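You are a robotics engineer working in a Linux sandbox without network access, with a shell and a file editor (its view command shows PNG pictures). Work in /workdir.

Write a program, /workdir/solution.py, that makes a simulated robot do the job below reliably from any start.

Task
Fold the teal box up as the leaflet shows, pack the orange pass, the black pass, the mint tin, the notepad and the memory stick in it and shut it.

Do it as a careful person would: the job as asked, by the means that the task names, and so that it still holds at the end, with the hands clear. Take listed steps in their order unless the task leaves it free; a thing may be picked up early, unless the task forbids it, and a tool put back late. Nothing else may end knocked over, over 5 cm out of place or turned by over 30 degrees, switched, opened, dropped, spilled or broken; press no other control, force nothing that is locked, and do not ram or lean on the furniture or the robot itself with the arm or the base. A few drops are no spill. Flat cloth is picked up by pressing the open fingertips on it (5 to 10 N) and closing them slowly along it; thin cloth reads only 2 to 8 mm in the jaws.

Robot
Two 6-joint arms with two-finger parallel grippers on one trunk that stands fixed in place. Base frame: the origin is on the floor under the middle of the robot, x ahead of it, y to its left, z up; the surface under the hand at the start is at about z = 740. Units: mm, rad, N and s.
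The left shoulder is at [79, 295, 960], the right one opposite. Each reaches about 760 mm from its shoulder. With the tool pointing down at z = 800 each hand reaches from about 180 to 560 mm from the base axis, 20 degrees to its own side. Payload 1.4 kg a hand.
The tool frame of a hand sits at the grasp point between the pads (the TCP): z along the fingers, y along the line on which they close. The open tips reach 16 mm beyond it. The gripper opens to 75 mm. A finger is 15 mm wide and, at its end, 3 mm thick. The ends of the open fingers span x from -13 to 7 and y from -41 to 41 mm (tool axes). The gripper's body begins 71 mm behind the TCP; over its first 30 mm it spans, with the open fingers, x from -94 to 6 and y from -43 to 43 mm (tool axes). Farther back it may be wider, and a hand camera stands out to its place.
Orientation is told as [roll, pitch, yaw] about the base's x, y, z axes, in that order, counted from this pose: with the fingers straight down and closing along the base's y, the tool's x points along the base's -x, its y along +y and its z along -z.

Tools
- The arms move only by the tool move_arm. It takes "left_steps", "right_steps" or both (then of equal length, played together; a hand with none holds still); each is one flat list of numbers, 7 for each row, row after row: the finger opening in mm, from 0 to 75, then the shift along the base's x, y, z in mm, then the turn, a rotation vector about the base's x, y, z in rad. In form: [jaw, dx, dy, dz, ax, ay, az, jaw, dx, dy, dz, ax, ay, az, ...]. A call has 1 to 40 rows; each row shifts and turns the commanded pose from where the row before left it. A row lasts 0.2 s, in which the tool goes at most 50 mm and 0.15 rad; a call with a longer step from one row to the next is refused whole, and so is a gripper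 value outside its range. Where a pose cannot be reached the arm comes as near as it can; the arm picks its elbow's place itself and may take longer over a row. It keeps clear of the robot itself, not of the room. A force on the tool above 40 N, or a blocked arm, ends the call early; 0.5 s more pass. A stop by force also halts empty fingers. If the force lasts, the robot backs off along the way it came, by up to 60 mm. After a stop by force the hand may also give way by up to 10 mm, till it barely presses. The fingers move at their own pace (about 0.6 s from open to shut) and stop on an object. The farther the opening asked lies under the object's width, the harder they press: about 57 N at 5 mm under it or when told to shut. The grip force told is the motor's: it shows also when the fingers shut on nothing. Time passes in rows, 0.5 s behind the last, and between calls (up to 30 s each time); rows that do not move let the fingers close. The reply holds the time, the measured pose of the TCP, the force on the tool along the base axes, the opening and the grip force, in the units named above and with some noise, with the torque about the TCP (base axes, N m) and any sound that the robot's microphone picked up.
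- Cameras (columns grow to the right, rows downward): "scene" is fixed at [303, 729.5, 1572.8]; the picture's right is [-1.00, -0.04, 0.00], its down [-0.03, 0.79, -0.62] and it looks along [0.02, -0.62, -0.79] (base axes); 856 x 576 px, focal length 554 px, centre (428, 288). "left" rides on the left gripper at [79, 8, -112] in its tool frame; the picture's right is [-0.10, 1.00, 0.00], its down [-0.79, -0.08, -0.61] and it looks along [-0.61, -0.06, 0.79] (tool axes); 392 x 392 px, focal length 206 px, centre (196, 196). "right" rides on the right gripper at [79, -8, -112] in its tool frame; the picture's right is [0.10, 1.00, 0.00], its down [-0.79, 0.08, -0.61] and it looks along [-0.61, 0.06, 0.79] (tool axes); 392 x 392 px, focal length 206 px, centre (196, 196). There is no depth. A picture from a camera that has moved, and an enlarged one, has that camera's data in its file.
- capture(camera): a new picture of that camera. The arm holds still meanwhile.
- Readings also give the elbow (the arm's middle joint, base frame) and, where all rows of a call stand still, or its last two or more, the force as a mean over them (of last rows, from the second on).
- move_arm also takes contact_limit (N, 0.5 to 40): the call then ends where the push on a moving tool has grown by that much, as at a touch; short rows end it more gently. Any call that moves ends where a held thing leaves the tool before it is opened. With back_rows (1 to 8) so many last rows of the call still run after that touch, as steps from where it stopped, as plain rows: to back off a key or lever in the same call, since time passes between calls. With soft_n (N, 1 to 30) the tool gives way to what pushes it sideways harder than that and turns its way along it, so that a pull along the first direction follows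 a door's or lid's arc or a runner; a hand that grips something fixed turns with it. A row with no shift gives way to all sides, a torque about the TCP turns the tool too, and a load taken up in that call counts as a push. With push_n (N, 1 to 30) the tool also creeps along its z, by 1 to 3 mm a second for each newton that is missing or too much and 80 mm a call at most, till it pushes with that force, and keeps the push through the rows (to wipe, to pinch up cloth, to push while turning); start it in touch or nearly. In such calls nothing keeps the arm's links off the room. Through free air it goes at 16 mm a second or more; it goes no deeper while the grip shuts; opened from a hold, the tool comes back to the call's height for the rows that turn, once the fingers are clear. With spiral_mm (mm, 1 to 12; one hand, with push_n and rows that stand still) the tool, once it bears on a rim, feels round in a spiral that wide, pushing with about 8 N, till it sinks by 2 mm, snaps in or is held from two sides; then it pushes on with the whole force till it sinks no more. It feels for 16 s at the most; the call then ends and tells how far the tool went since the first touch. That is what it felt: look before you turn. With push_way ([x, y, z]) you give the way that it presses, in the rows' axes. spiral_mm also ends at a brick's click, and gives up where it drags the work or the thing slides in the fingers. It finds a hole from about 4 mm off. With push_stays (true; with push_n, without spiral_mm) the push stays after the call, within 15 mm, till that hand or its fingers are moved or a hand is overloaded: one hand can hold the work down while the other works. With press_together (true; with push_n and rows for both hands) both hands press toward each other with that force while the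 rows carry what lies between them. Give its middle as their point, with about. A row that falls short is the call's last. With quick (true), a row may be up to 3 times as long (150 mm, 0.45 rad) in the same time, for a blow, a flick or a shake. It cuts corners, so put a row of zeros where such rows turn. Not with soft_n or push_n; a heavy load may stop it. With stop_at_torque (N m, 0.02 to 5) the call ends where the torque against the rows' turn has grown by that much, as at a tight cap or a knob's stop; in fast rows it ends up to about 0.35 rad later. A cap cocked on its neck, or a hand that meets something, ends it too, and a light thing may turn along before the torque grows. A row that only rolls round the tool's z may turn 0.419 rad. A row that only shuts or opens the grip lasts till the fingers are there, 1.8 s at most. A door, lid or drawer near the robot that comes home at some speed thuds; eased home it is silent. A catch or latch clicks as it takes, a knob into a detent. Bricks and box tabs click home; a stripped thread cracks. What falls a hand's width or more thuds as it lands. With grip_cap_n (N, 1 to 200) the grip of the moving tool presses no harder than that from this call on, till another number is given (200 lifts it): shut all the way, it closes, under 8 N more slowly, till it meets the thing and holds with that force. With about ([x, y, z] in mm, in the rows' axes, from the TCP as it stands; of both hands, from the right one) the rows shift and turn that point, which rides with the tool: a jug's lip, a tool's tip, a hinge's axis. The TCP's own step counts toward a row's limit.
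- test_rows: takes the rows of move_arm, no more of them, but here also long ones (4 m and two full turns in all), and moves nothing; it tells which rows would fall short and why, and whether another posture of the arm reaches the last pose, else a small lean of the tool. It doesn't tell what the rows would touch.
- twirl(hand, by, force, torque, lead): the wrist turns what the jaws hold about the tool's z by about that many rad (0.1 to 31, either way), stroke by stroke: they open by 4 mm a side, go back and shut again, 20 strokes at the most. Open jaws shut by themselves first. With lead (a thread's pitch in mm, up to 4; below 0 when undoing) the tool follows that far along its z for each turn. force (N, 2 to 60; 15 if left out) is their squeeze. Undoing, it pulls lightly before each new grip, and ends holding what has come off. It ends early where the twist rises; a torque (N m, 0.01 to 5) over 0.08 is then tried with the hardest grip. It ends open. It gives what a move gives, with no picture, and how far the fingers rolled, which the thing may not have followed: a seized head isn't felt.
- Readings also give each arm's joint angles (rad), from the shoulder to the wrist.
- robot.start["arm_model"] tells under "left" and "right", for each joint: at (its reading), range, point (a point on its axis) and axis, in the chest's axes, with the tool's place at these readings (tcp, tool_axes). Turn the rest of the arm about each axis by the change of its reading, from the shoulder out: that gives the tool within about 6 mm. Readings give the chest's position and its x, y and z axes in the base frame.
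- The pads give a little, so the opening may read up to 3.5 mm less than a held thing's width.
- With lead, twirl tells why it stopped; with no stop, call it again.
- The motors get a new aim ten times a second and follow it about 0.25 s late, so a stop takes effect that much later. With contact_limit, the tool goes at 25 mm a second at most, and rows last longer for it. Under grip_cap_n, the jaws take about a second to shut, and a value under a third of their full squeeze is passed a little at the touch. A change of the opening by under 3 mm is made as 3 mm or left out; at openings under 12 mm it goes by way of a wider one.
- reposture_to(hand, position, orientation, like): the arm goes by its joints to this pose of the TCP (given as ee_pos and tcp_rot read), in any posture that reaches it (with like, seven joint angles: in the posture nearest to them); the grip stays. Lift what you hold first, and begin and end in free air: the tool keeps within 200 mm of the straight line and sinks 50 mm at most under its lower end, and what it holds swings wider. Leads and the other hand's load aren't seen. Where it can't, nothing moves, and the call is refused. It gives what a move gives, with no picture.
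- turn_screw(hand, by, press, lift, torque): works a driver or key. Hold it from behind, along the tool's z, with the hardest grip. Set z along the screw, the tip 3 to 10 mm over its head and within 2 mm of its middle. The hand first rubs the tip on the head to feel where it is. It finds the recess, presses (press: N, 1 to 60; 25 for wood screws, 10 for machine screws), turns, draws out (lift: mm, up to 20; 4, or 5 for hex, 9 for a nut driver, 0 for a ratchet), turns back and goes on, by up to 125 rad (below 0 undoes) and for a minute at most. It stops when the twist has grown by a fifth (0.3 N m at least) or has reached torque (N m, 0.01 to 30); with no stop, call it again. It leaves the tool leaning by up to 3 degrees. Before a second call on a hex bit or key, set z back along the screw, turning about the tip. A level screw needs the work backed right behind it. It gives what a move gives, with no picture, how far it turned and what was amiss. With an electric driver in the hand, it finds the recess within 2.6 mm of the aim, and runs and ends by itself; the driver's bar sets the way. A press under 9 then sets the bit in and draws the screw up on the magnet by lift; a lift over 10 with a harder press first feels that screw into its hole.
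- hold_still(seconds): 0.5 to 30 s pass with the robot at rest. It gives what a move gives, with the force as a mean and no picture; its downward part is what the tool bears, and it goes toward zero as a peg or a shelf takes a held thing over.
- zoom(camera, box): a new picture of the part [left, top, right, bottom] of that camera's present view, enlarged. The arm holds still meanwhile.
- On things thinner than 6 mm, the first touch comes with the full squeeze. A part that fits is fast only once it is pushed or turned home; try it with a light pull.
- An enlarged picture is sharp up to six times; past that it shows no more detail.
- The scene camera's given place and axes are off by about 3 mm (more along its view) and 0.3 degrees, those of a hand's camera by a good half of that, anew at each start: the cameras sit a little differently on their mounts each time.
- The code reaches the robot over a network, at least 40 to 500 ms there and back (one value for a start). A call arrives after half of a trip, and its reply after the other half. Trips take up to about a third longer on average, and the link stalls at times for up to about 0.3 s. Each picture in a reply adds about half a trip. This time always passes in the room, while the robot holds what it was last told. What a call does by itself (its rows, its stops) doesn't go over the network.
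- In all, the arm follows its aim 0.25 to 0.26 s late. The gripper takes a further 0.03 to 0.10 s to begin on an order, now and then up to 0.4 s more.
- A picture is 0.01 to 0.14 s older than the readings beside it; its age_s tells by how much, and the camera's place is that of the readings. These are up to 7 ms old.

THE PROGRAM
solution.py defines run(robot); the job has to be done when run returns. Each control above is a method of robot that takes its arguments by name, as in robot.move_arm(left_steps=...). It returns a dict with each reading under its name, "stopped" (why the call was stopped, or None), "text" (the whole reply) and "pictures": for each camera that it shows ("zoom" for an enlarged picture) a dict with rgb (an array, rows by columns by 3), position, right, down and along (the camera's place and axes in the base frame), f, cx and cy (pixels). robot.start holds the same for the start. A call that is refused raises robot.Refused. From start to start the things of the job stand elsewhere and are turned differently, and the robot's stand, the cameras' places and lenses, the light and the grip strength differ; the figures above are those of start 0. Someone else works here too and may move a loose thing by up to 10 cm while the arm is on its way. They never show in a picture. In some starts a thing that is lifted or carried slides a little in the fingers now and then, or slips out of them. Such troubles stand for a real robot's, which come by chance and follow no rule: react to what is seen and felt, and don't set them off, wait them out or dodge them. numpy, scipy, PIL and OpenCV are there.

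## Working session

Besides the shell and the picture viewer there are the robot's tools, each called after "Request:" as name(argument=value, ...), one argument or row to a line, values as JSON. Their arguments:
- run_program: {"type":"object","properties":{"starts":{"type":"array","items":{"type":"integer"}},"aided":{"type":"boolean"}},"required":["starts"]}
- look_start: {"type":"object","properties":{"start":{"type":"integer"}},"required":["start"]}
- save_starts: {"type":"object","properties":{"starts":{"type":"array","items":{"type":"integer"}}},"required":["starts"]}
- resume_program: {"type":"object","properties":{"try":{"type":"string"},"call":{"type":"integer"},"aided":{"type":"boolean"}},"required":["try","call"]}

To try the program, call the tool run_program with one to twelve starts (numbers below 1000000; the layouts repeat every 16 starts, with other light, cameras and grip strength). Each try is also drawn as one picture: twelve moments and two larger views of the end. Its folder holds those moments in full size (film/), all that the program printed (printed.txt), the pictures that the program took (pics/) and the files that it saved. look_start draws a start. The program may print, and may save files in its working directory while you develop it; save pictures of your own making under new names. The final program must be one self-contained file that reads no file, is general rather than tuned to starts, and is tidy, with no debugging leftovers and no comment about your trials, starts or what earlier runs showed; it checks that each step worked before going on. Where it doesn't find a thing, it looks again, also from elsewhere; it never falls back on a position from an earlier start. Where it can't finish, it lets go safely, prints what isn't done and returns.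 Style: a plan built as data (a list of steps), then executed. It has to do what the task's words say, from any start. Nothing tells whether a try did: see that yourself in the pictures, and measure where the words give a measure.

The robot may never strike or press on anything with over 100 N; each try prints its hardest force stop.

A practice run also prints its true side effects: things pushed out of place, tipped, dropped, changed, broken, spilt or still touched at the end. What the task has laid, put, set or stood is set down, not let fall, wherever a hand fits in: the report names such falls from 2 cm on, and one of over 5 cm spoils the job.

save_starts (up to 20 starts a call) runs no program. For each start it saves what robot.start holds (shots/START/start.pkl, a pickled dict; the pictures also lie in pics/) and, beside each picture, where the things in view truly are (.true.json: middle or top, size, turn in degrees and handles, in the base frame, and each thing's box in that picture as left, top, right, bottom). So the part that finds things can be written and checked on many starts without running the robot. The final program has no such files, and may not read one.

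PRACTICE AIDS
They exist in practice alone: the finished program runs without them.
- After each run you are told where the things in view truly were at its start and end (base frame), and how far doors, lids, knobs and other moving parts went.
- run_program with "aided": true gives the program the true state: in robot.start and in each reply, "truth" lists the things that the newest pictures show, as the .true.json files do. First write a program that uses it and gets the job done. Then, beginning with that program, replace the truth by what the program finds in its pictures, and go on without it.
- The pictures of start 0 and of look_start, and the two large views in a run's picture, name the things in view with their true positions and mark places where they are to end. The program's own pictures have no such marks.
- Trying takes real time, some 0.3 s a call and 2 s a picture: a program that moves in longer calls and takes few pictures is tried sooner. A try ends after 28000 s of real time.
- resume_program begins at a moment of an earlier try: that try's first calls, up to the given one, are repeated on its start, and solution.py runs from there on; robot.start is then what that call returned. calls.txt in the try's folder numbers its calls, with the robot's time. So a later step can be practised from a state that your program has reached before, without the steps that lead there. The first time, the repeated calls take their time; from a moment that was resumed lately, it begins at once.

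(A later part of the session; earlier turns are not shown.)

```bash
cd /workdir; ls -la dev dev_old; ls /tmp/map_*; cat /tmp/bash_jobs.1000/7d2dc94228be/rc; cat /tmp/bash_jobs.1000/7d2dc94228be/stdout | tail; wc -l dev/*.py
```

```text
dev:
total 192
drwxr-xr-x 2 agent agent  4096 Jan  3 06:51 .
drwxr-xr-x 9 agent agent  4096 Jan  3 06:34 ..
-rw-r--r-- 1 agent agent 14685 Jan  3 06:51 arms.py
-rw-r--r-- 1 agent agent  3630 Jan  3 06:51 box.py
-rw-r--r-- 1 agent agent   156 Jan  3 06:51 build.sh
-rw-r--r-- 1 agent agent  2222 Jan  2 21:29 cal.py
-rw-r--r-- 1 agent agent   852 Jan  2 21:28 calls.py
-rw-r--r-- 1 agent agent  2123 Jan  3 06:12 exp.py
-rw-r--r-- 1 agent agent  2123 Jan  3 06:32 exp_070_tuck.py
-rw-r--r-- 1 agent agent   631 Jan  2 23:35 exp_main.py
-rw-r--r-- 1 agent agent 11980 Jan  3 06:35 eyes.py
-rw-r--r-- 1 agent agent 23699 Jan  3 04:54 folds.py
-rw-r--r-- 1 agent agent  8052 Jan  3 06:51 geo.py
-rw-r--r-- 1 agent agent  5836 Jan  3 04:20 harness.py
-rw-r--r-- 1 agent agent  1498 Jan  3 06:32 lay.py
-rw-r--r-- 1 agent agent    76 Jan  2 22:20 lg.sh
-rw-r--r-- 1 agent agent   498 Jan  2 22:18 load.py
-rw-r--r-- 1 agent agent  1620 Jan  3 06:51 maps.py
-rw-r--r-- 1 agent agent   735 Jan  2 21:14 mot0.py
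-rw-r--r-- 1 agent agent  8884 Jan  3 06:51 moves.py
-rw-r--r-- 1 agent agent   762 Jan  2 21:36 pics.py
-rw-r--r-- 1 agent agent  1305 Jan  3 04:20 plan_test.py
-rw-r--r-- 1 agent agent  5675 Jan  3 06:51 room.py
-rw-r--r-- 1 agent agent   253 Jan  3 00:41 setmain.py
-rw-r--r-- 1 agent agent  1002 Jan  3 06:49 t.py
-rw-r--r-- 1 agent agent  1573 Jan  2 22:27 t2.py
-rw-r--r-- 1 agent agent   662 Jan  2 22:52 t3.py
-rw-r--r-- 1 agent agent  1312 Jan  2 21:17 tools.py
-rw-r--r-- 1 agent agent  3307 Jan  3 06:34 vt.py
-rw-r--r-- 1 agent agent 15567 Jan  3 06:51 ways.py

dev_old:
total 152
drwxr-xr-x 2 agent agent  4096 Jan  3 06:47 .
drwxr-xr-x 9 agent agent  4096 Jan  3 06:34 ..
-rw-r--r-- 1 agent agent 14485 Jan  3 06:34 arms.py
-rw-r--r-- 1 agent agent  3424 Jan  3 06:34 box.py
-rw-r--r-- 1 agent agent   153 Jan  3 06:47 build.sh
-rw-r--r-- 1 agent agent  2222 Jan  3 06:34 cal.py
-rw-r--r-- 1 agent agent   852 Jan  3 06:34 calls.py
-rw-r--r-- 1 agent agent  2079 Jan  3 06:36 exp.py
-rw-r--r-- 1 agent agent  2123 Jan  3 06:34 exp_070_tuck.py
-rw-r--r-- 1 agent agent   631 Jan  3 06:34 exp_main.py
-rw-r--r-- 1 agent agent 23699 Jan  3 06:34 folds.py
-rw-r--r-- 1 agent agent  7188 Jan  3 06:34 geo.py
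-rw-r--r-- 1 agent agent  5836 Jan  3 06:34 harness.py
-rw-r--r-- 1 agent agent  1498 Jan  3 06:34 lay.py
-rw-r--r-- 1 agent agent    76 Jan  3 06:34 lg.sh
-rw-r--r-- 1 agent agent   498 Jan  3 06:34 load.py
-rw-r--r-- 1 agent agent   735 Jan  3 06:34 mot0.py
-rw-r--r-- 1 agent agent  8073 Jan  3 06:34 moves.py
-rw-r--r-- 1 agent agent   762 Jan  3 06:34 pics.py
-rw-r--r-- 1 agent agent  1305 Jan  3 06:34 plan_test.py
-rw-r--r-- 1 agent agent  5339 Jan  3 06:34 room.py
-rw-r--r-- 1 agent agent   265 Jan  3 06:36 setmain.py
-rw-r--r-- 1 agent agent   547 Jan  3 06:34 t.py
-rw-r--r-- 1 agent agent  1573 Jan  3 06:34 t2.py
-rw-r--r-- 1 agent agent   662 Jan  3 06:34 t3.py
-rw-r--r-- 1 agent agent  1312 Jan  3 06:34 tools.py
/tmp/map_Rb.npy
/tmp/map_Rf.npy
/tmp/map_Rw.npy
/tmp/map_T.npy
/tmp/map_foldLs.npy
/tmp/map_foldRs.npy
/tmp/map_pushLs.npy
/tmp/map_pushRs.npy
foldRs 50 None 0.0 0.00
foldLs 50 None 0.0 0.01
pushRs 216 2176 0.4 0.50
Rf 136 40 0.2 0.10
Rb 136 40 0.2 0.17
Rw 40 None 0.1 0.00
T 30 None 0.0 0.03
pushLs 216 2176 0.5 1.63
   294 dev/arms.py
    77 dev/box.py
    49 dev/cal.py
    14 dev/calls.py
    44 dev/exp.py
    44 dev/exp_070_tuck.py
    19 dev/exp_main.py
   201 dev/eyes.py
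   418 dev/folds.py
   214 dev/geo.py
    93 dev/harness.py
    24 dev/lay.py
     9 dev/load.py
    14 dev/maps.py
    16 dev/mot0.py
   175 dev/moves.py
    13 dev/pics.py
    29 dev/plan_test.py
    97 dev/room.py
     5 dev/setmain.py
    13 dev/t.py
    29 dev/t2.py
    11 dev/t3.py
    17 dev/tools.py
    52 dev/vt.py
   250 dev/ways.py
  2221 totalcat: /tmp/bash_jobs.1000/7d2dc94228be/rc: No such file or directory
```

```bash
cd /workdir/dev; cat geo.py arms.py box.py
```

```text
import copy
import itertools
import re
from typing import NamedTuple

import numpy as np
import cv2
from numpy.lib.stride_tricks import sliding_window_view
from scipy.optimize import least_squares
from scipy.spatial.transform import Rotation

HANDS = ("left", "right")
TABLE = 740.0
CARD = 3.0
DOWN = np.diag([-1.0, 1.0, -1.0])
TIP = np.array([0, 0, 16.0])
UP = np.array([0, 0, 1.0])
FREE = np.zeros(3)


# ---------------------------------------------------------------- geometry

def vec(*a):
    return np.array(a, float)


def unit(a):
    return np.asarray(a, float) / np.maximum(np.linalg.norm(a, axis=-1, keepdims=True), 1e-9)


def dot(a, b):
    return (a * b).sum(-1)


def grid(*values):
    return list(itertools.product(*values))


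def rot(v):
    return cv2.Rodrigues(np.asarray(v, float).reshape(3, 1))[0]


def rotvec(r):
    return Rotation.from_matrix(r).as_rotvec()


def pose(p=(0, 0, 0), r=None):
    t = np.eye(4)
    t[:3, 3] = p
    if r is not None:
        t[:3, :3] = r
    return t


def inv(t):
    return pose(-t[:3, :3].T @ t[:3, 3], t[:3, :3].T)


def put(t, p):
    return np.asarray(p, float) @ t[:3, :3].T + t[:3, 3]


def turn(point, axis, angle):
    r = rot(np.asarray(axis, float) * angle)
    return pose(point - r @ np.asarray(point, float), r)


def flat_pose(x, y, yaw):
    return pose((x, y, TABLE), rot((0, 0, yaw)))


def yaw_of(t):
    return np.arctan2(t[1, 0], t[0, 0])


def wrap(a):
    return (a + np.pi) % (2 * np.pi) - np.pi


def gap(a, b):
    """The shift and the turn that lead from pose a to pose b."""
    return np.r_[b[:3, 3] - a[:3, 3], rotvec(b[:3, :3] @ a[:3, :3].T)]


def moved(t, d):
    return pose(t[:3, 3] + d[:3], rot(d[3:]) @ t[:3, :3])


def reading(reply, hand):
    r = Rotation.from_euler("xyz", reply[hand + "_tcp_rot"]).as_matrix()
    return pose(reply[hand + "_ee_pos"], r @ DOWN)


class Chain:
    """The six joints of one arm."""

    USED = [0, 1, 3, 4, 5, 6]

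    def __init__(self, model):
        self.at = np.array(model["at"])[self.USED]
        self.range = np.array(model["range"])[self.USED]
        self.points = np.array(model["point"])[self.USED] + (0, 0, 960)
        self.axes = np.array([unit(model["axis"][j]) for j in self.USED])
        u, _, vt = np.linalg.svd(np.array(model["tool_axes"]).T)
        self.tool = pose(np.array(model["tcp"]) + (0, 0, 960), u @ vt)
        self.twists = [(turn(p, a, np.pi / 2) - turn(p, a, -np.pi / 2)) / 2 for p, a in zip(self.points, self.axes)]

    def forward(self, q):
        """The tool's pose, and each joint's point and axis."""
        t, points, axes = np.eye(4), [], []
        for p, a, twist, d in zip(self.points, self.axes, self.twists, np.moveaxis(q - self.at, -1, 0)[..., None, None]):
            t = t + t @ (np.sin(d) * twist + (1 - np.cos(d)) * (twist @ twist))
            points.append(t[..., :3, :3] @ p + t[..., :3, 3])
            axes.append(t[..., :3, :3] @ a)
        return t @ self.tool, np.stack(points, -2), np.stack(axes, -2)

    def solve(self, goal, q):
        """The joint angles for a pose, found from q on, and the miss in mm."""
        q = np.array(q, float)
        for _ in range(40):
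            t, points, axes = self.forward(q)
            miss = gap(t, goal) * (1, 1, 1, 200, 200, 200)
            if np.linalg.norm(miss) < 0.05:
                break
            jac = np.c_[np.cross(axes, t[:3, 3] - points), 200 * axes].T
            step = np.linalg.solve(jac.T @ jac + 25 * np.eye(6), jac.T @ miss)
            q = np.clip(q + step / max(1, np.abs(step).max() / 0.4), *self.range.T)
        return q, np.linalg.norm(miss)


# ---------------------------------------------------------------- pictures

class View:
    """A picture with the pose and the lens of its camera."""

    def __init__(self, picture):
        rgb = np.asarray(picture["rgb"])[..., :3].astype(np.float32)
        some = rgb[::4, ::4].reshape(-1, 3) + 1
        white = np.average(some, 0, some.min(1) ** 3 * (some.min(1) > 0.6 * some.max(1)) * (some.max(1) < 250) + 1e-3)
        self.rgb = rgb * (180 / white).astype(np.float32)
        u, _, vt = np.linalg.svd(np.c_[picture["right"], picture["down"], picture["along"]])
        self.pose = pose(picture["position"], u @ vt)
        self.f = picture["f"]
        self.centre = vec(picture["cx"], picture["cy"]) - 0.5
        r, g, b = cv2.split(self.rgb)
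        self.tint = (g + b) / 2 - r
        r, g, b = cv2.split(cv2.GaussianBlur(self.rgb, (0, 0), 0.8))
        self.teal = ((np.minimum(g, b) - r > 0.25 * g + 3) & (b > 0.8 * g) & (b < 1.35 * g)).astype(np.float32)
        self.red, self.warmth = r, r / (g + b + 12)
        self.hidden = np.zeros(r.shape, np.float32)

    def project(self, points, camera=None):
        p = put(inv(self.pose if camera is None else camera), points)
        return self.centre + self.f * p[..., :2] / np.maximum(p[..., 2:], 1.0)

    def inside(self, px, margin=1):
        h, w = self.tint.shape
        return (px > margin).all(-1) & (px[..., 0] < w - 1 - margin) & (px[..., 1] < h - 1 - margin)


def sample(image, px):
    px = np.clip(px, -10, 3000).astype(np.float32)
    shape = px.shape[:-1]
    if not px.size:
        return np.zeros(shape + image.shape[2:])
    px = px.reshape(-1, shape[-1] if len(shape) > 1 else 1, 2)
    out = cv2.remap(image.astype(np.float32, copy=False), px[..., 0], px[..., 1], cv2.INTER_LINEAR)
    return out.reshape(shape + image.shape[2:])


HALF_OUTLINE = [(0, -202), (41.5, -202), (42.5, -205.2), (74.5, -205.2), (75.5, -202), (100.3, -202), (103.5, -145),
                (109.5, -145), (109.5, -147.7), (147.3, -147.7), (157.1, -127.5), (157.1, -88.6), (159.1, -88.6),
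                (159.1, 88.6), (157.1, 88.6), (157.1, 127.5), (147.3, 147.7), (109.5, 147.7), (102.3, 151), (112, 153.5),
                (121.5, 159.5), (129, 168.5), (138, 184), (146.2, 199), (146.2, 292.7), (102.3, 309.7),
                (102.3, 317.7), (97.3, 317.7), (85.2, 361.5), (0, 361.5)]
OUTLINE = np.array(HALF_OUTLINE[1:-1] + [(-u, v) for u, v in HALF_OUTLINE[-2:0:-1]])


def outline_marks(spacing=5.0):
    """Points on the flat blank's longer straight edges, with their outward normals."""
    points, normals = [], []
    for a, b in zip(OUTLINE, np.roll(OUTLINE, -1, 0)):
        length = np.linalg.norm(b - a)
        if length > 20:
            t = (b - a) / length
            for s in np.arange(4, length - 3, spacing):
                points.append([*(a + s * t), CARD])
                normals.append([t[1], -t[0], 0])
    return np.array(points), np.array(normals)


def teal_edges(view, camera, points, normals, reach):
    """Where the teal ends along each normal: indices, pixels and the normals in the picture."""
    px = view.project(points, camera)
    along = view.project(points + np.cross(normals, (0, 0, 1)), camera) - px
    n = along[:, ::-1] * (1, -1) / np.maximum(np.linalg.norm(along, axis=1, keepdims=True), 1e-9)
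    n *= np.sign(((view.project(points + normals, camera) - px) * n).sum(1))[:, None]
    steps = np.arange(-reach - 4, reach + 4.01, 0.5)
    lines = px[:, None] + steps[None, :, None] * n[:, None]
    tint, teal = sample(view.tint, lines), sample(view.teal, lines) > 0.5
    light = sample(view.rgb[..., 0], lines)
    seen = view.inside(lines)
    found, where = [], []
    for i in range(len(px)):
        ends = [k for k in np.flatnonzero(teal[i, :-1] & ~teal[i, 1:]) if 8 <= k < len(steps) - 9
                and teal[i, k - 8:k].all() and not teal[i, k + 1:k + 9].any() and seen[i, k - 8:k + 9].all()
                and light[i, k + 6:k + 9].mean() > 1.6 * light[i, k - 8:k - 4].mean() + 8]
        if ends:
            k = min(ends, key=lambda k: abs(steps[k]))
            high, low = tint[i, k - 8:k - 5].mean(), tint[i, k + 6:k + 9].mean()
            share = np.clip((tint[i, k - 5:k + 6] - low) / max(high - low, 1), 0, 1)
            found.append(i)
            where.append(px[i] + n[i] * (steps[k - 5] - 0.25 + 0.5 * share.sum()))
    return np.array(found, int), np.array(where).reshape(-1, 2), n[found]

# ---------------------------------------------------------------- arms

class Arm:
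    """One arm: what it was told, what it reads, and how it truly stands for a reading."""

    MASSES = (1.2, 0.9, 0.45, 0.4, 0.6)
    STIFFNESS = vec(80, 80, 80, 15, 15, 15)
    FRICTION = np.radians([0.17, 0.42, 0.42, 0.27, 0.25, 0.28])
    push = np.zeros(3)
    aim = None
    contact = TIP
    SAG = np.radians([0, 0.07, 0.04, 0.43, 0.7, 0.05])
    PLAY_LOADED = np.radians([0, 0, 0, 0.12, 0.06, 0.06])
    PLAY_MOVED = np.radians([-0.12, -0.02, -0.02, -0.01, -0.05, -0.04])
    # joint zeros, shift and lean of the shoulder, shift and turn of the camera, more sag in joints 2 to 4
    USUAL = np.r_[np.zeros(10), -0.017, np.zeros(10)]
    SPREAD = np.r_[0.012, 0.015, 0.015, 0.05, 0.035, 0.04, 12, 3, 2.5, 0.003, 0.006, 0.002,
                   1.2, 1.5, 2.0, 0.002, 0.002, 0.002, 0.0004, 0.001, 0.002]

    def __init__(self, hand, start):
        self.hand = hand
        self.side = 1 if hand == "left" else -1
        self.chain = Chain(start["arm_model"][hand])
        self.errors = self.USUAL.copy()
        self.q = self.chain.at
        self.way = np.zeros(6)
        self.note(start)
        self.told, self.jaw = self.read, 75.0
        self.goal = self.now()
        self.trim = np.zeros(6)

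    def note(self, reply):
        q = np.array(reply[self.hand + "_joint angles"])[Chain.USED]
        self.way = np.where(np.abs(q - self.q) > 0.006, np.sign(q - self.q), self.way)
        self.q, self.read = q, reading(reply, self.hand)
        self.force = np.array(reply[self.hand + "_contact_force"])
        self.width = reply[self.hand + "_grip_width"]

    def load(self, q):
        """The torque of the arm's own weight on each joint."""
        t, p, axes = self.chain.forward(q)
        centres = np.array([*(p[1:4] + p[2:5]) / 2, p[5], put(t, (-40, 0, -90))])
        weights = np.outer(self.MASSES, (0, 0, -0.0098))
        return np.r_[0, [axes[j] @ np.cross(centres[j - 1:] - p[j], weights[j - 1:]).sum(0) for j in range(1, 6)]]

    def effort(self, q, push):
        """The torque that each joint needs for a push of the fingertips."""
        t, p, axes = self.chain.forward(q)
        return dot(np.cross(axes, (t[..., :3, :3] @ self.contact + t[..., :3, 3])[..., None, :] - p), push[..., None, :]) / 1000

    def bent(self, q, load, way, errors):
        """The tool's true pose at these joint readings."""
        q = q + errors[:6] + (self.SAG + np.r_[0, errors[18:21], 0, 0]) * load
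        q = q + self.PLAY_LOADED * np.tanh(load / 0.05) + self.PLAY_MOVED * way
        foot = self.chain.points[0]
        return pose(foot + errors[6:9], rot(errors[9:12])) @ pose(-foot) @ self.chain.forward(q)[0]

    def stance(self):
        """All that is needed to tell the present true pose under any errors."""
        return self.q, self.load(self.q) - self.effort(self.q, self.push), self.way, inv(self.chain.forward(self.q)[0]) @ self.read

    def now(self):
        q, load, way, rest = self.stance()
        return self.bent(q, load, way, self.errors) @ rest

    def camera(self, stance, mount, errors):
        q, load, way, rest = stance
        return self.bent(q, load, way, errors) @ rest @ pose(errors[12:15], rot(errors[15:18])) @ mount

    def order(self, goal, push, aim):
        """The pose to command for a true pose and a push. An aim is the joint angles meant and the way they last went."""
        q, way = aim
        told = self.chain.forward(q)[0]
        for _ in range(3):
            told = moved(told, gap(self.bent(q, self.load(q) - self.effort(q, push), way, self.errors), goal))
            q, miss = self.chain.solve(told, q)
            if miss > 10:
                break
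        way = np.clip(way + (q - aim[0]) / 0.002, -1, 1)
        if miss < 1:
            told = self.chain.forward(q + self.effort(q, push) / self.STIFFNESS + self.FRICTION * way)[0]
        return told, (q, way)

    def state(self):
        return self.told, self.goal, self.push, self.jaw

    def plan(self, points):
        """The states after each row of a move through these points."""
        states = [self.state()]
        self.aim = self.aim or (self.q, self.way)
        for point in points:
            _, last, before, jaw = states[-1]
            jaw = jaw if point.jaw is None else float(np.clip(point.jaw, 0, 75))
            steps = between(last, point.pose, point.pace, 0.14, np.linalg.norm(point.push - before) / min(point.pace / 2, 4))
            for k, goal in enumerate(steps):
                push = before + (point.push - before) * (k + 1) / len(steps)
                order, self.aim = self.order(moved(goal, self.trim), push, self.aim)
                states += [(step, goal, push, jaw) for step in between(states[-1][0], order, 48, 0.148)]
        return states[1:]

    def reach(self, goal):
        """How far inside its joint ranges the arm is at a true pose; below 0 where it can't get there."""
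        q = vec(self.side * -np.arctan2(goal[1, 3] - 300 * self.side, goal[0, 3] - 60), 0.4, 1.8, 0.6, 1.57, 0)
        q, miss = self.chain.solve(goal, q)
        low, high = self.chain.range.T
        return min((q - low).min(), (high - q).min(), q[2] - 0.6) if miss < 1 else -miss / 100


def between(a, b, mm, rad, least=1):
    """Evenly spaced poses after a, up to b."""
    d = gap(a, b)
    n = int(max(1, np.ceil(least), np.ceil(np.linalg.norm(d[:3]) / mm), np.ceil(np.linalg.norm(d[3:]) / rad)))
    return [moved(a, d * (k + 1) / n) for k in range(n)]


class Point(NamedTuple):
    """A pose of a hand, its push there, its pace toward it (mm a row), the box then, the way that matters, and the jaws."""
    pose: np.ndarray
    push: np.ndarray = FREE
    pace: float = 15.0
    box: object = None
    way: np.ndarray = FREE
    jaw: float = None

    def placed(self, move):
        return self._replace(pose=move @ self.pose, push=move[:3, :3] @ self.push, way=move[:3, :3] @ self.way)

    def shifted(self, shift, pace=None):
        return self._replace(pose=pose(shift) @ self.pose, pace=pace or self.pace)

    def clear(self, shift, pace=15.0):
        return self._replace(pose=pose(shift) @ self.pose, push=FREE, pace=pace)

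    def hover(self, height=72.0):
        return self.clear(UP * max(TABLE + height - put(self.pose, TIP)[2], 10), 25.0)


class Body:
    """Moves both arms through true poses and takes pictures."""

    def __init__(self, robot):
        self.robot = robot
        self.arm = {hand: Arm(hand, robot.start) for hand in HANDS}
        self.reply = robot.start
        self.heard = ""
        self.scene = np.eye(4)

    def move(self, paths, **options):
        """Takes each hand through its list of points. Returns why it was stopped, or None."""
        plans = {hand: self.arm[hand].plan(path) for hand, path in paths.items()}
        while any(plans.values()):
            count = min(max(map(len, plans.values())), 40)
            chunks = {hand: ([self.arm[hand].state()] + plan)[:count + 1] for hand, plan in plans.items()}
            chunks = {hand: (chunk + chunk[-1:] * count)[:count + 1] for hand, chunk in chunks.items()}
            before = {hand: [arm.state()] * (count + 1) for hand, arm in self.arm.items()}
            self.take(self.robot.move_arm(**options, **{
                hand + "_steps": [round(float(x), 5) for a, b in zip(chunk, chunk[1:]) for x in (b[3], *gap(a[0], b[0]))]
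                for hand, chunk in chunks.items()}))
            stopped, text = self.reply["stopped"], self.reply["text"]
            row = re.search(r"row (\d+)", stopped or "")
            row = int(row[1]) if row else count
            for hand, chunk in (before | chunks).items():
                short = re.search(hand + r" hand out of reach.*?row (\d+)", text)
                arm = self.arm[hand]
                arm.told, arm.goal, arm.push, arm.jaw = chunk[min(int(short[1]) - 1 if short else row, row, count)]
            if stopped and "left the tool" in stopped:
                say("LEFT", row, count)
                for hand, arm in self.arm.items():
                    wanted = arm.state()
                    self.anchor(hand)
                    plans[hand] = [(step, *wanted[1:]) for step in between(arm.told, wanted[0], 10, 0.1)] + plans.get(hand, [])[row:]
            elif stopped or "out of reach" in text:
                say("STOP", stopped, [l[:5]+l[l.find("can:")+4:] for l in text.split("\n") if "out of reach" in l])
                for arm in self.arm.values() if stopped else ():
                    arm.told, arm.goal, arm.trim, arm.push, arm.aim = arm.read, arm.now(), np.zeros(6), FREE, None
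                return stopped or "out of reach"
            else:
                plans = {hand: plan[count:] for hand, plan in plans.items()}
        return None

    def take(self, reply):
        self.reply = reply
        self.heard += " ".join(line for line in reply["text"].split("\n") if "sound" in line or "heard" in line)
        for arm in self.arm.values():
            arm.note(reply)

    def go(self, hand, *path, **options):
        return self.move({hand: [p if isinstance(p, Point) else Point(p, pace=45) for p in path]}, **options)

    def anchor(self, hand):
        """Makes sure of the commanded pose, by giving it outright."""
        arm = self.arm[hand]
        told = arm.read
        self.take(self.robot.reposture_to(hand=hand, position=told[:3, 3].tolist(), like=self.reply[hand + "_joint angles"],
                                          orientation=Rotation.from_matrix(told[:3, :3] @ DOWN).as_euler("xyz").tolist()))
        arm.told, arm.goal, arm.push, arm.aim = told, arm.now(), FREE, None

    def look(self, camera, box=None):
        """A picture with its camera's true pose."""
        reply = self.robot.capture(camera=camera) if box is None else self.robot.zoom(camera=camera, box=box)
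        view = View(reply["pictures"][camera if box is None else "zoom"])
        if camera == "scene":
            view.pose = view.pose @ self.scene
        else:
            arm = self.arm[camera]
            view.stance, view.mount = arm.stance(), inv(arm.read) @ view.pose
            view.pose = arm.camera(view.stance, view.mount, arm.errors)
        return view


def tool(yaw, lean=0.0, toward=0.0):
    """The tool turned by yaw from straight down, its fingers then swung by lean toward a compass direction (degrees)."""
    yaw, lean, toward = np.radians([yaw, lean, toward])
    return rot(lean * vec(np.sin(toward), -np.cos(toward), 0)) @ rot((0, 0, yaw)) @ DOWN


def at(point, r, tip=(0, 0, 16)):
    """The tool's pose that puts a point of the tool at a point of the room."""
    return pose(np.asarray(point, float) - r @ np.asarray(tip, float), r)


def raised(t, dz):
    return pose((0, 0, dz)) @ t


# ---------------------------------------------------------------- finding the blank, and the robot's own errors

def find_blank(view):
    """The flat blank's pose from a picture of the whole table, and the share of it that was seen."""
    cell = 5.0
    x, y = np.meshgrid(np.arange(-150, 1150, cell), np.arange(-900, 900, cell))
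    px = view.project(np.dstack([x, y, np.full_like(x, TABLE + CARD)]))
    teal = sample(view.teal, px) * view.inside(px)
    best = (-np.inf, None)
    for yaw in np.radians(np.arange(0, 360, 3)):
        shape = np.zeros((171, 171), np.uint8)
        corners = OUTLINE @ rot((0, 0, yaw))[:2, :2].T / cell + 85
        cv2.fillPoly(shape, [np.round(corners * 16).astype(np.int32)], 1, shift=4)
        pattern = 2.5 * shape - 1.5 * cv2.dilate(shape, np.ones((9, 9), np.uint8))
        _, score, _, (i, j) = cv2.minMaxLoc(cv2.matchTemplate(teal.astype(np.float32), pattern.astype(np.float32), cv2.TM_CCORR))
        best = max(best, (score / shape.sum(), (x[0, i + 85], y[j + 85, 0], yaw)), key=lambda b: b[0])
    place = np.array(best[1])
    marks, normals = outline_marks()
    for reach in (8, 4, 3):
        frame = flat_pose(*place)
        i, px, n = teal_edges(view, view.pose, put(frame, marks), normals @ frame[:3, :3].T, reach)
        if len(i) > 20:
            place = least_squares(lambda p: ((view.project(put(flat_pose(*p), marks[i])) - px) * n).sum(1),
                                  place, loss="cauchy", x_scale=(1, 1, 0.005)).x
    return flat_pose(*place), best[0]


def match_outline(view, frame):
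    """The blank's edges in a picture whose camera may be some degrees off: marks, pixels and normals."""
    marks, normals = outline_marks()
    points, ways = put(frame, marks), normals @ frame[:3, :3].T
    inner, outer = view.project(points - 7 * ways), view.project(points + 7 * ways)
    shifts = np.stack(np.meshgrid(*[np.arange(-36, 37, 3)] * 2), -1).reshape(-1, 1, 2)
    best = (-1, None)
    for roll in np.radians(np.arange(-6, 7, 2)):
        r = rot((0, 0, roll))[:2, :2]
        a, b = [(p - view.centre) @ r.T + view.centre + shifts for p in (inner, outer)]
        hits = (sample(view.teal, a) * (1 - sample(view.teal, b)) * view.inside(a) * view.inside(b)).sum(1)
        k = hits.argmax()
        best = max(best, (hits[k], vec(shifts[k, 0, 1] / view.f, -shifts[k, 0, 0] / view.f, -roll)), key=lambda b: b[0])
    spread = vec(10, 10, 10, 0.06, 0.06, 0.06)
    x = np.r_[0, 0, 0, best[1]]
    camera = lambda x: view.pose @ pose(x[:3], rot(x[3:]))
    for reach, noise in ((12, 3), (8, 1.5), (4, 0.6), (3, 0.4)):
        i, px, n = teal_edges(view, camera(x), points, ways, reach)
        if len(i) < 40:
            return None
        off = lambda x: ((view.project(points[i], camera(x)) - px) * n).sum(1)
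        x = least_squares(lambda x: np.r_[off(x) / noise, x / spread], x, loss="cauchy", x_scale=spread).x
    good = np.abs(off(x)) < 1.2
    return (marks[i][good], px[good], n[good]) if good.mean() > 0.8 else None


def fit_arm(arm, shots, frame):
    """Sets the arm's errors to those that best explain its camera's pictures. Returns each picture's misfit (px)."""
    def offsets(x):
        errors = Arm.USUAL + x[:-1] * Arm.SPREAD
        return [((view.project(put(frame, marks[::2]), arm.camera(view.stance, view.mount, errors)) - px[::2]) * n[::2]).sum(1)
                + 0.4 * x[-1] - 0.4 for view, (marks, px, n) in shots]

    def misfit(x):
        return np.r_[np.concatenate([off / np.sqrt(1.5 ** 2 + np.mean(off ** 2)) for off in offsets(x)]), x]

    x = least_squares(lambda x: np.r_[np.concatenate(offsets(x)) / 10, x], np.zeros(len(Arm.USUAL) + 1), max_nfev=6).x
    x = least_squares(misfit, x, max_nfev=20).x
    arm.errors = Arm.USUAL + x[:-1] * Arm.SPREAD
    arm.goal = moved(arm.now(), gap(arm.read, arm.told))
    return np.array([np.sqrt(np.mean(off ** 2)) for off in offsets(x)])

# ---------------------------------------------------------------- the box

def _mirrored(half):
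    return half + [(x, -y) for x, y in half[::-1]]


_SIDE = _mirrored([(0, 88.3), (52.5, 88.3)])
_EAR = [(0, 23.8), (59.4, 23.8), (59.4, -14), (39.2, -23.8), (0, -23.8)]
_WING = [(0, 80), (10, 77.7), (19.5, 71.7), (27, 62.7), (36, 47.2), (44.2, 32.2), (44.2, -61.5), (0, -78.5)]
_flip = lambda outline: [(x, -y) for x, y in outline[::-1]]
# Each panel: its parent, the middle of its crease and its heading in the parent's axes, and its outline in its own
# axes (x away from the crease, z toward the inside of the box).
PANELS = {
    "floor": (None, (0, 0), 0, _mirrored([(-106.6, 91.6), (106.6, 91.6)])),
    "left side": ("floor", (-106.6, 0), 180, _SIDE),
    "right side": ("floor", (106.6, 0), 0, _SIDE),
    "left front ear": ("left side", (26.7, 88.3), 90, _EAR),
    "right front ear": ("right side", (26.7, -88.3), -90, _flip(_EAR)),
    "left back ear": ("left side", (26.7, -88.3), -90, _flip(_EAR)),
    "right back ear": ("right side", (26.7, 88.3), 90, _EAR),
    "front wall": ("floor", (0, -91.6), -90, _mirrored([(0, 108), (53.4, 108)])),
    "wall top": ("front wall", (53.4, 0), 0, _mirrored([(0, 103.5), (6.7, 103.5)])),
    "inner wall": ("wall top", (6.7, 0), 0, _mirrored([(0, 103.5), (50.3, 100.3)])),
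    "back wall": ("floor", (0, 91.7), 90, _mirrored([(0, 108), (52.8, 108)])),
    "lid": ("back wall", (52.8, 0), 0, _mirrored([(0, 102), (173.2, 102)])),
    "left lid wing": ("lid", (86.7, 102), 90, _WING),
    "right lid wing": ("lid", (86.7, -102), -90, _flip(_WING)),
    "lid flap": ("lid", (173.2, 0), 0, _mirrored([(0, 97.3), (43.8, 85.2)])),
}
NAMES = list(PANELS)
BOUNDS = np.array([[[*np.min(p[3], 0), -CARD / 2], [*np.max(p[3], 0), CARD / 2]] for p in PANELS.values()])
LENGTH = dict(zip(NAMES, BOUNDS[:, 1, 0]))
HOME = flat_pose(0, 0, 0)


class Box:
    """Where the box stands, and how far each crease is folded (degrees)."""

    def __init__(self, frame, angles=None):
        self.frame = frame
        self.angles = dict.fromkeys(NAMES, 0.0) | (angles or {})
        self.creases, self.poses = {}, {}
        for name, (parent, (x, y), heading, _) in PANELS.items():
            base = self.poses[parent] if parent else frame @ pose((0, 0, CARD / 2))
            self.creases[name] = base @ pose((x, y, 0), rot((0, 0, np.radians(heading))))
            self.poses[name] = self.creases[name] @ pose(r=rot((0, -np.radians(self.angles[name]), 0)))
        self.stack = np.array(list(self.poses.values()))
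        self.known = {}

    def folded(self, angles):
        angles = self.angles | angles
        key = tuple(angles.values())
            self.known[key] = Box(self.frame, angles)

    def distances(self, points):
        """From each point to each panel."""
        local = np.einsum("...pj,pjk->...pk", points[..., None, :] - self.stack[:, :3, 3], self.stack[:, :3, :3])
        return np.linalg.norm(local - np.clip(local, BOUNDS[:, 0], BOUNDS[:, 1]), axis=-1)


def rest_after(peak):
    """The angle to which a crease springs back."""
    return np.interp(peak, (14, 130, 150, 170), (0, 69.5, 84, 92))


def moment(box, name, angle):
    """What it takes (N mm) to hold a crease at an angle."""
    low, high = BOUNDS[NAMES.index(name), :, 1]
    return 0.023 * (high - low) * (angle - max(box.angles[name], rest_after(angle)))


def sprung(box, loaded):
    """The box after a load is gone."""
    return box.folded({name: max(box.angles[name], rest_after(angle)) for name, angle in loaded.angles.items()})
```

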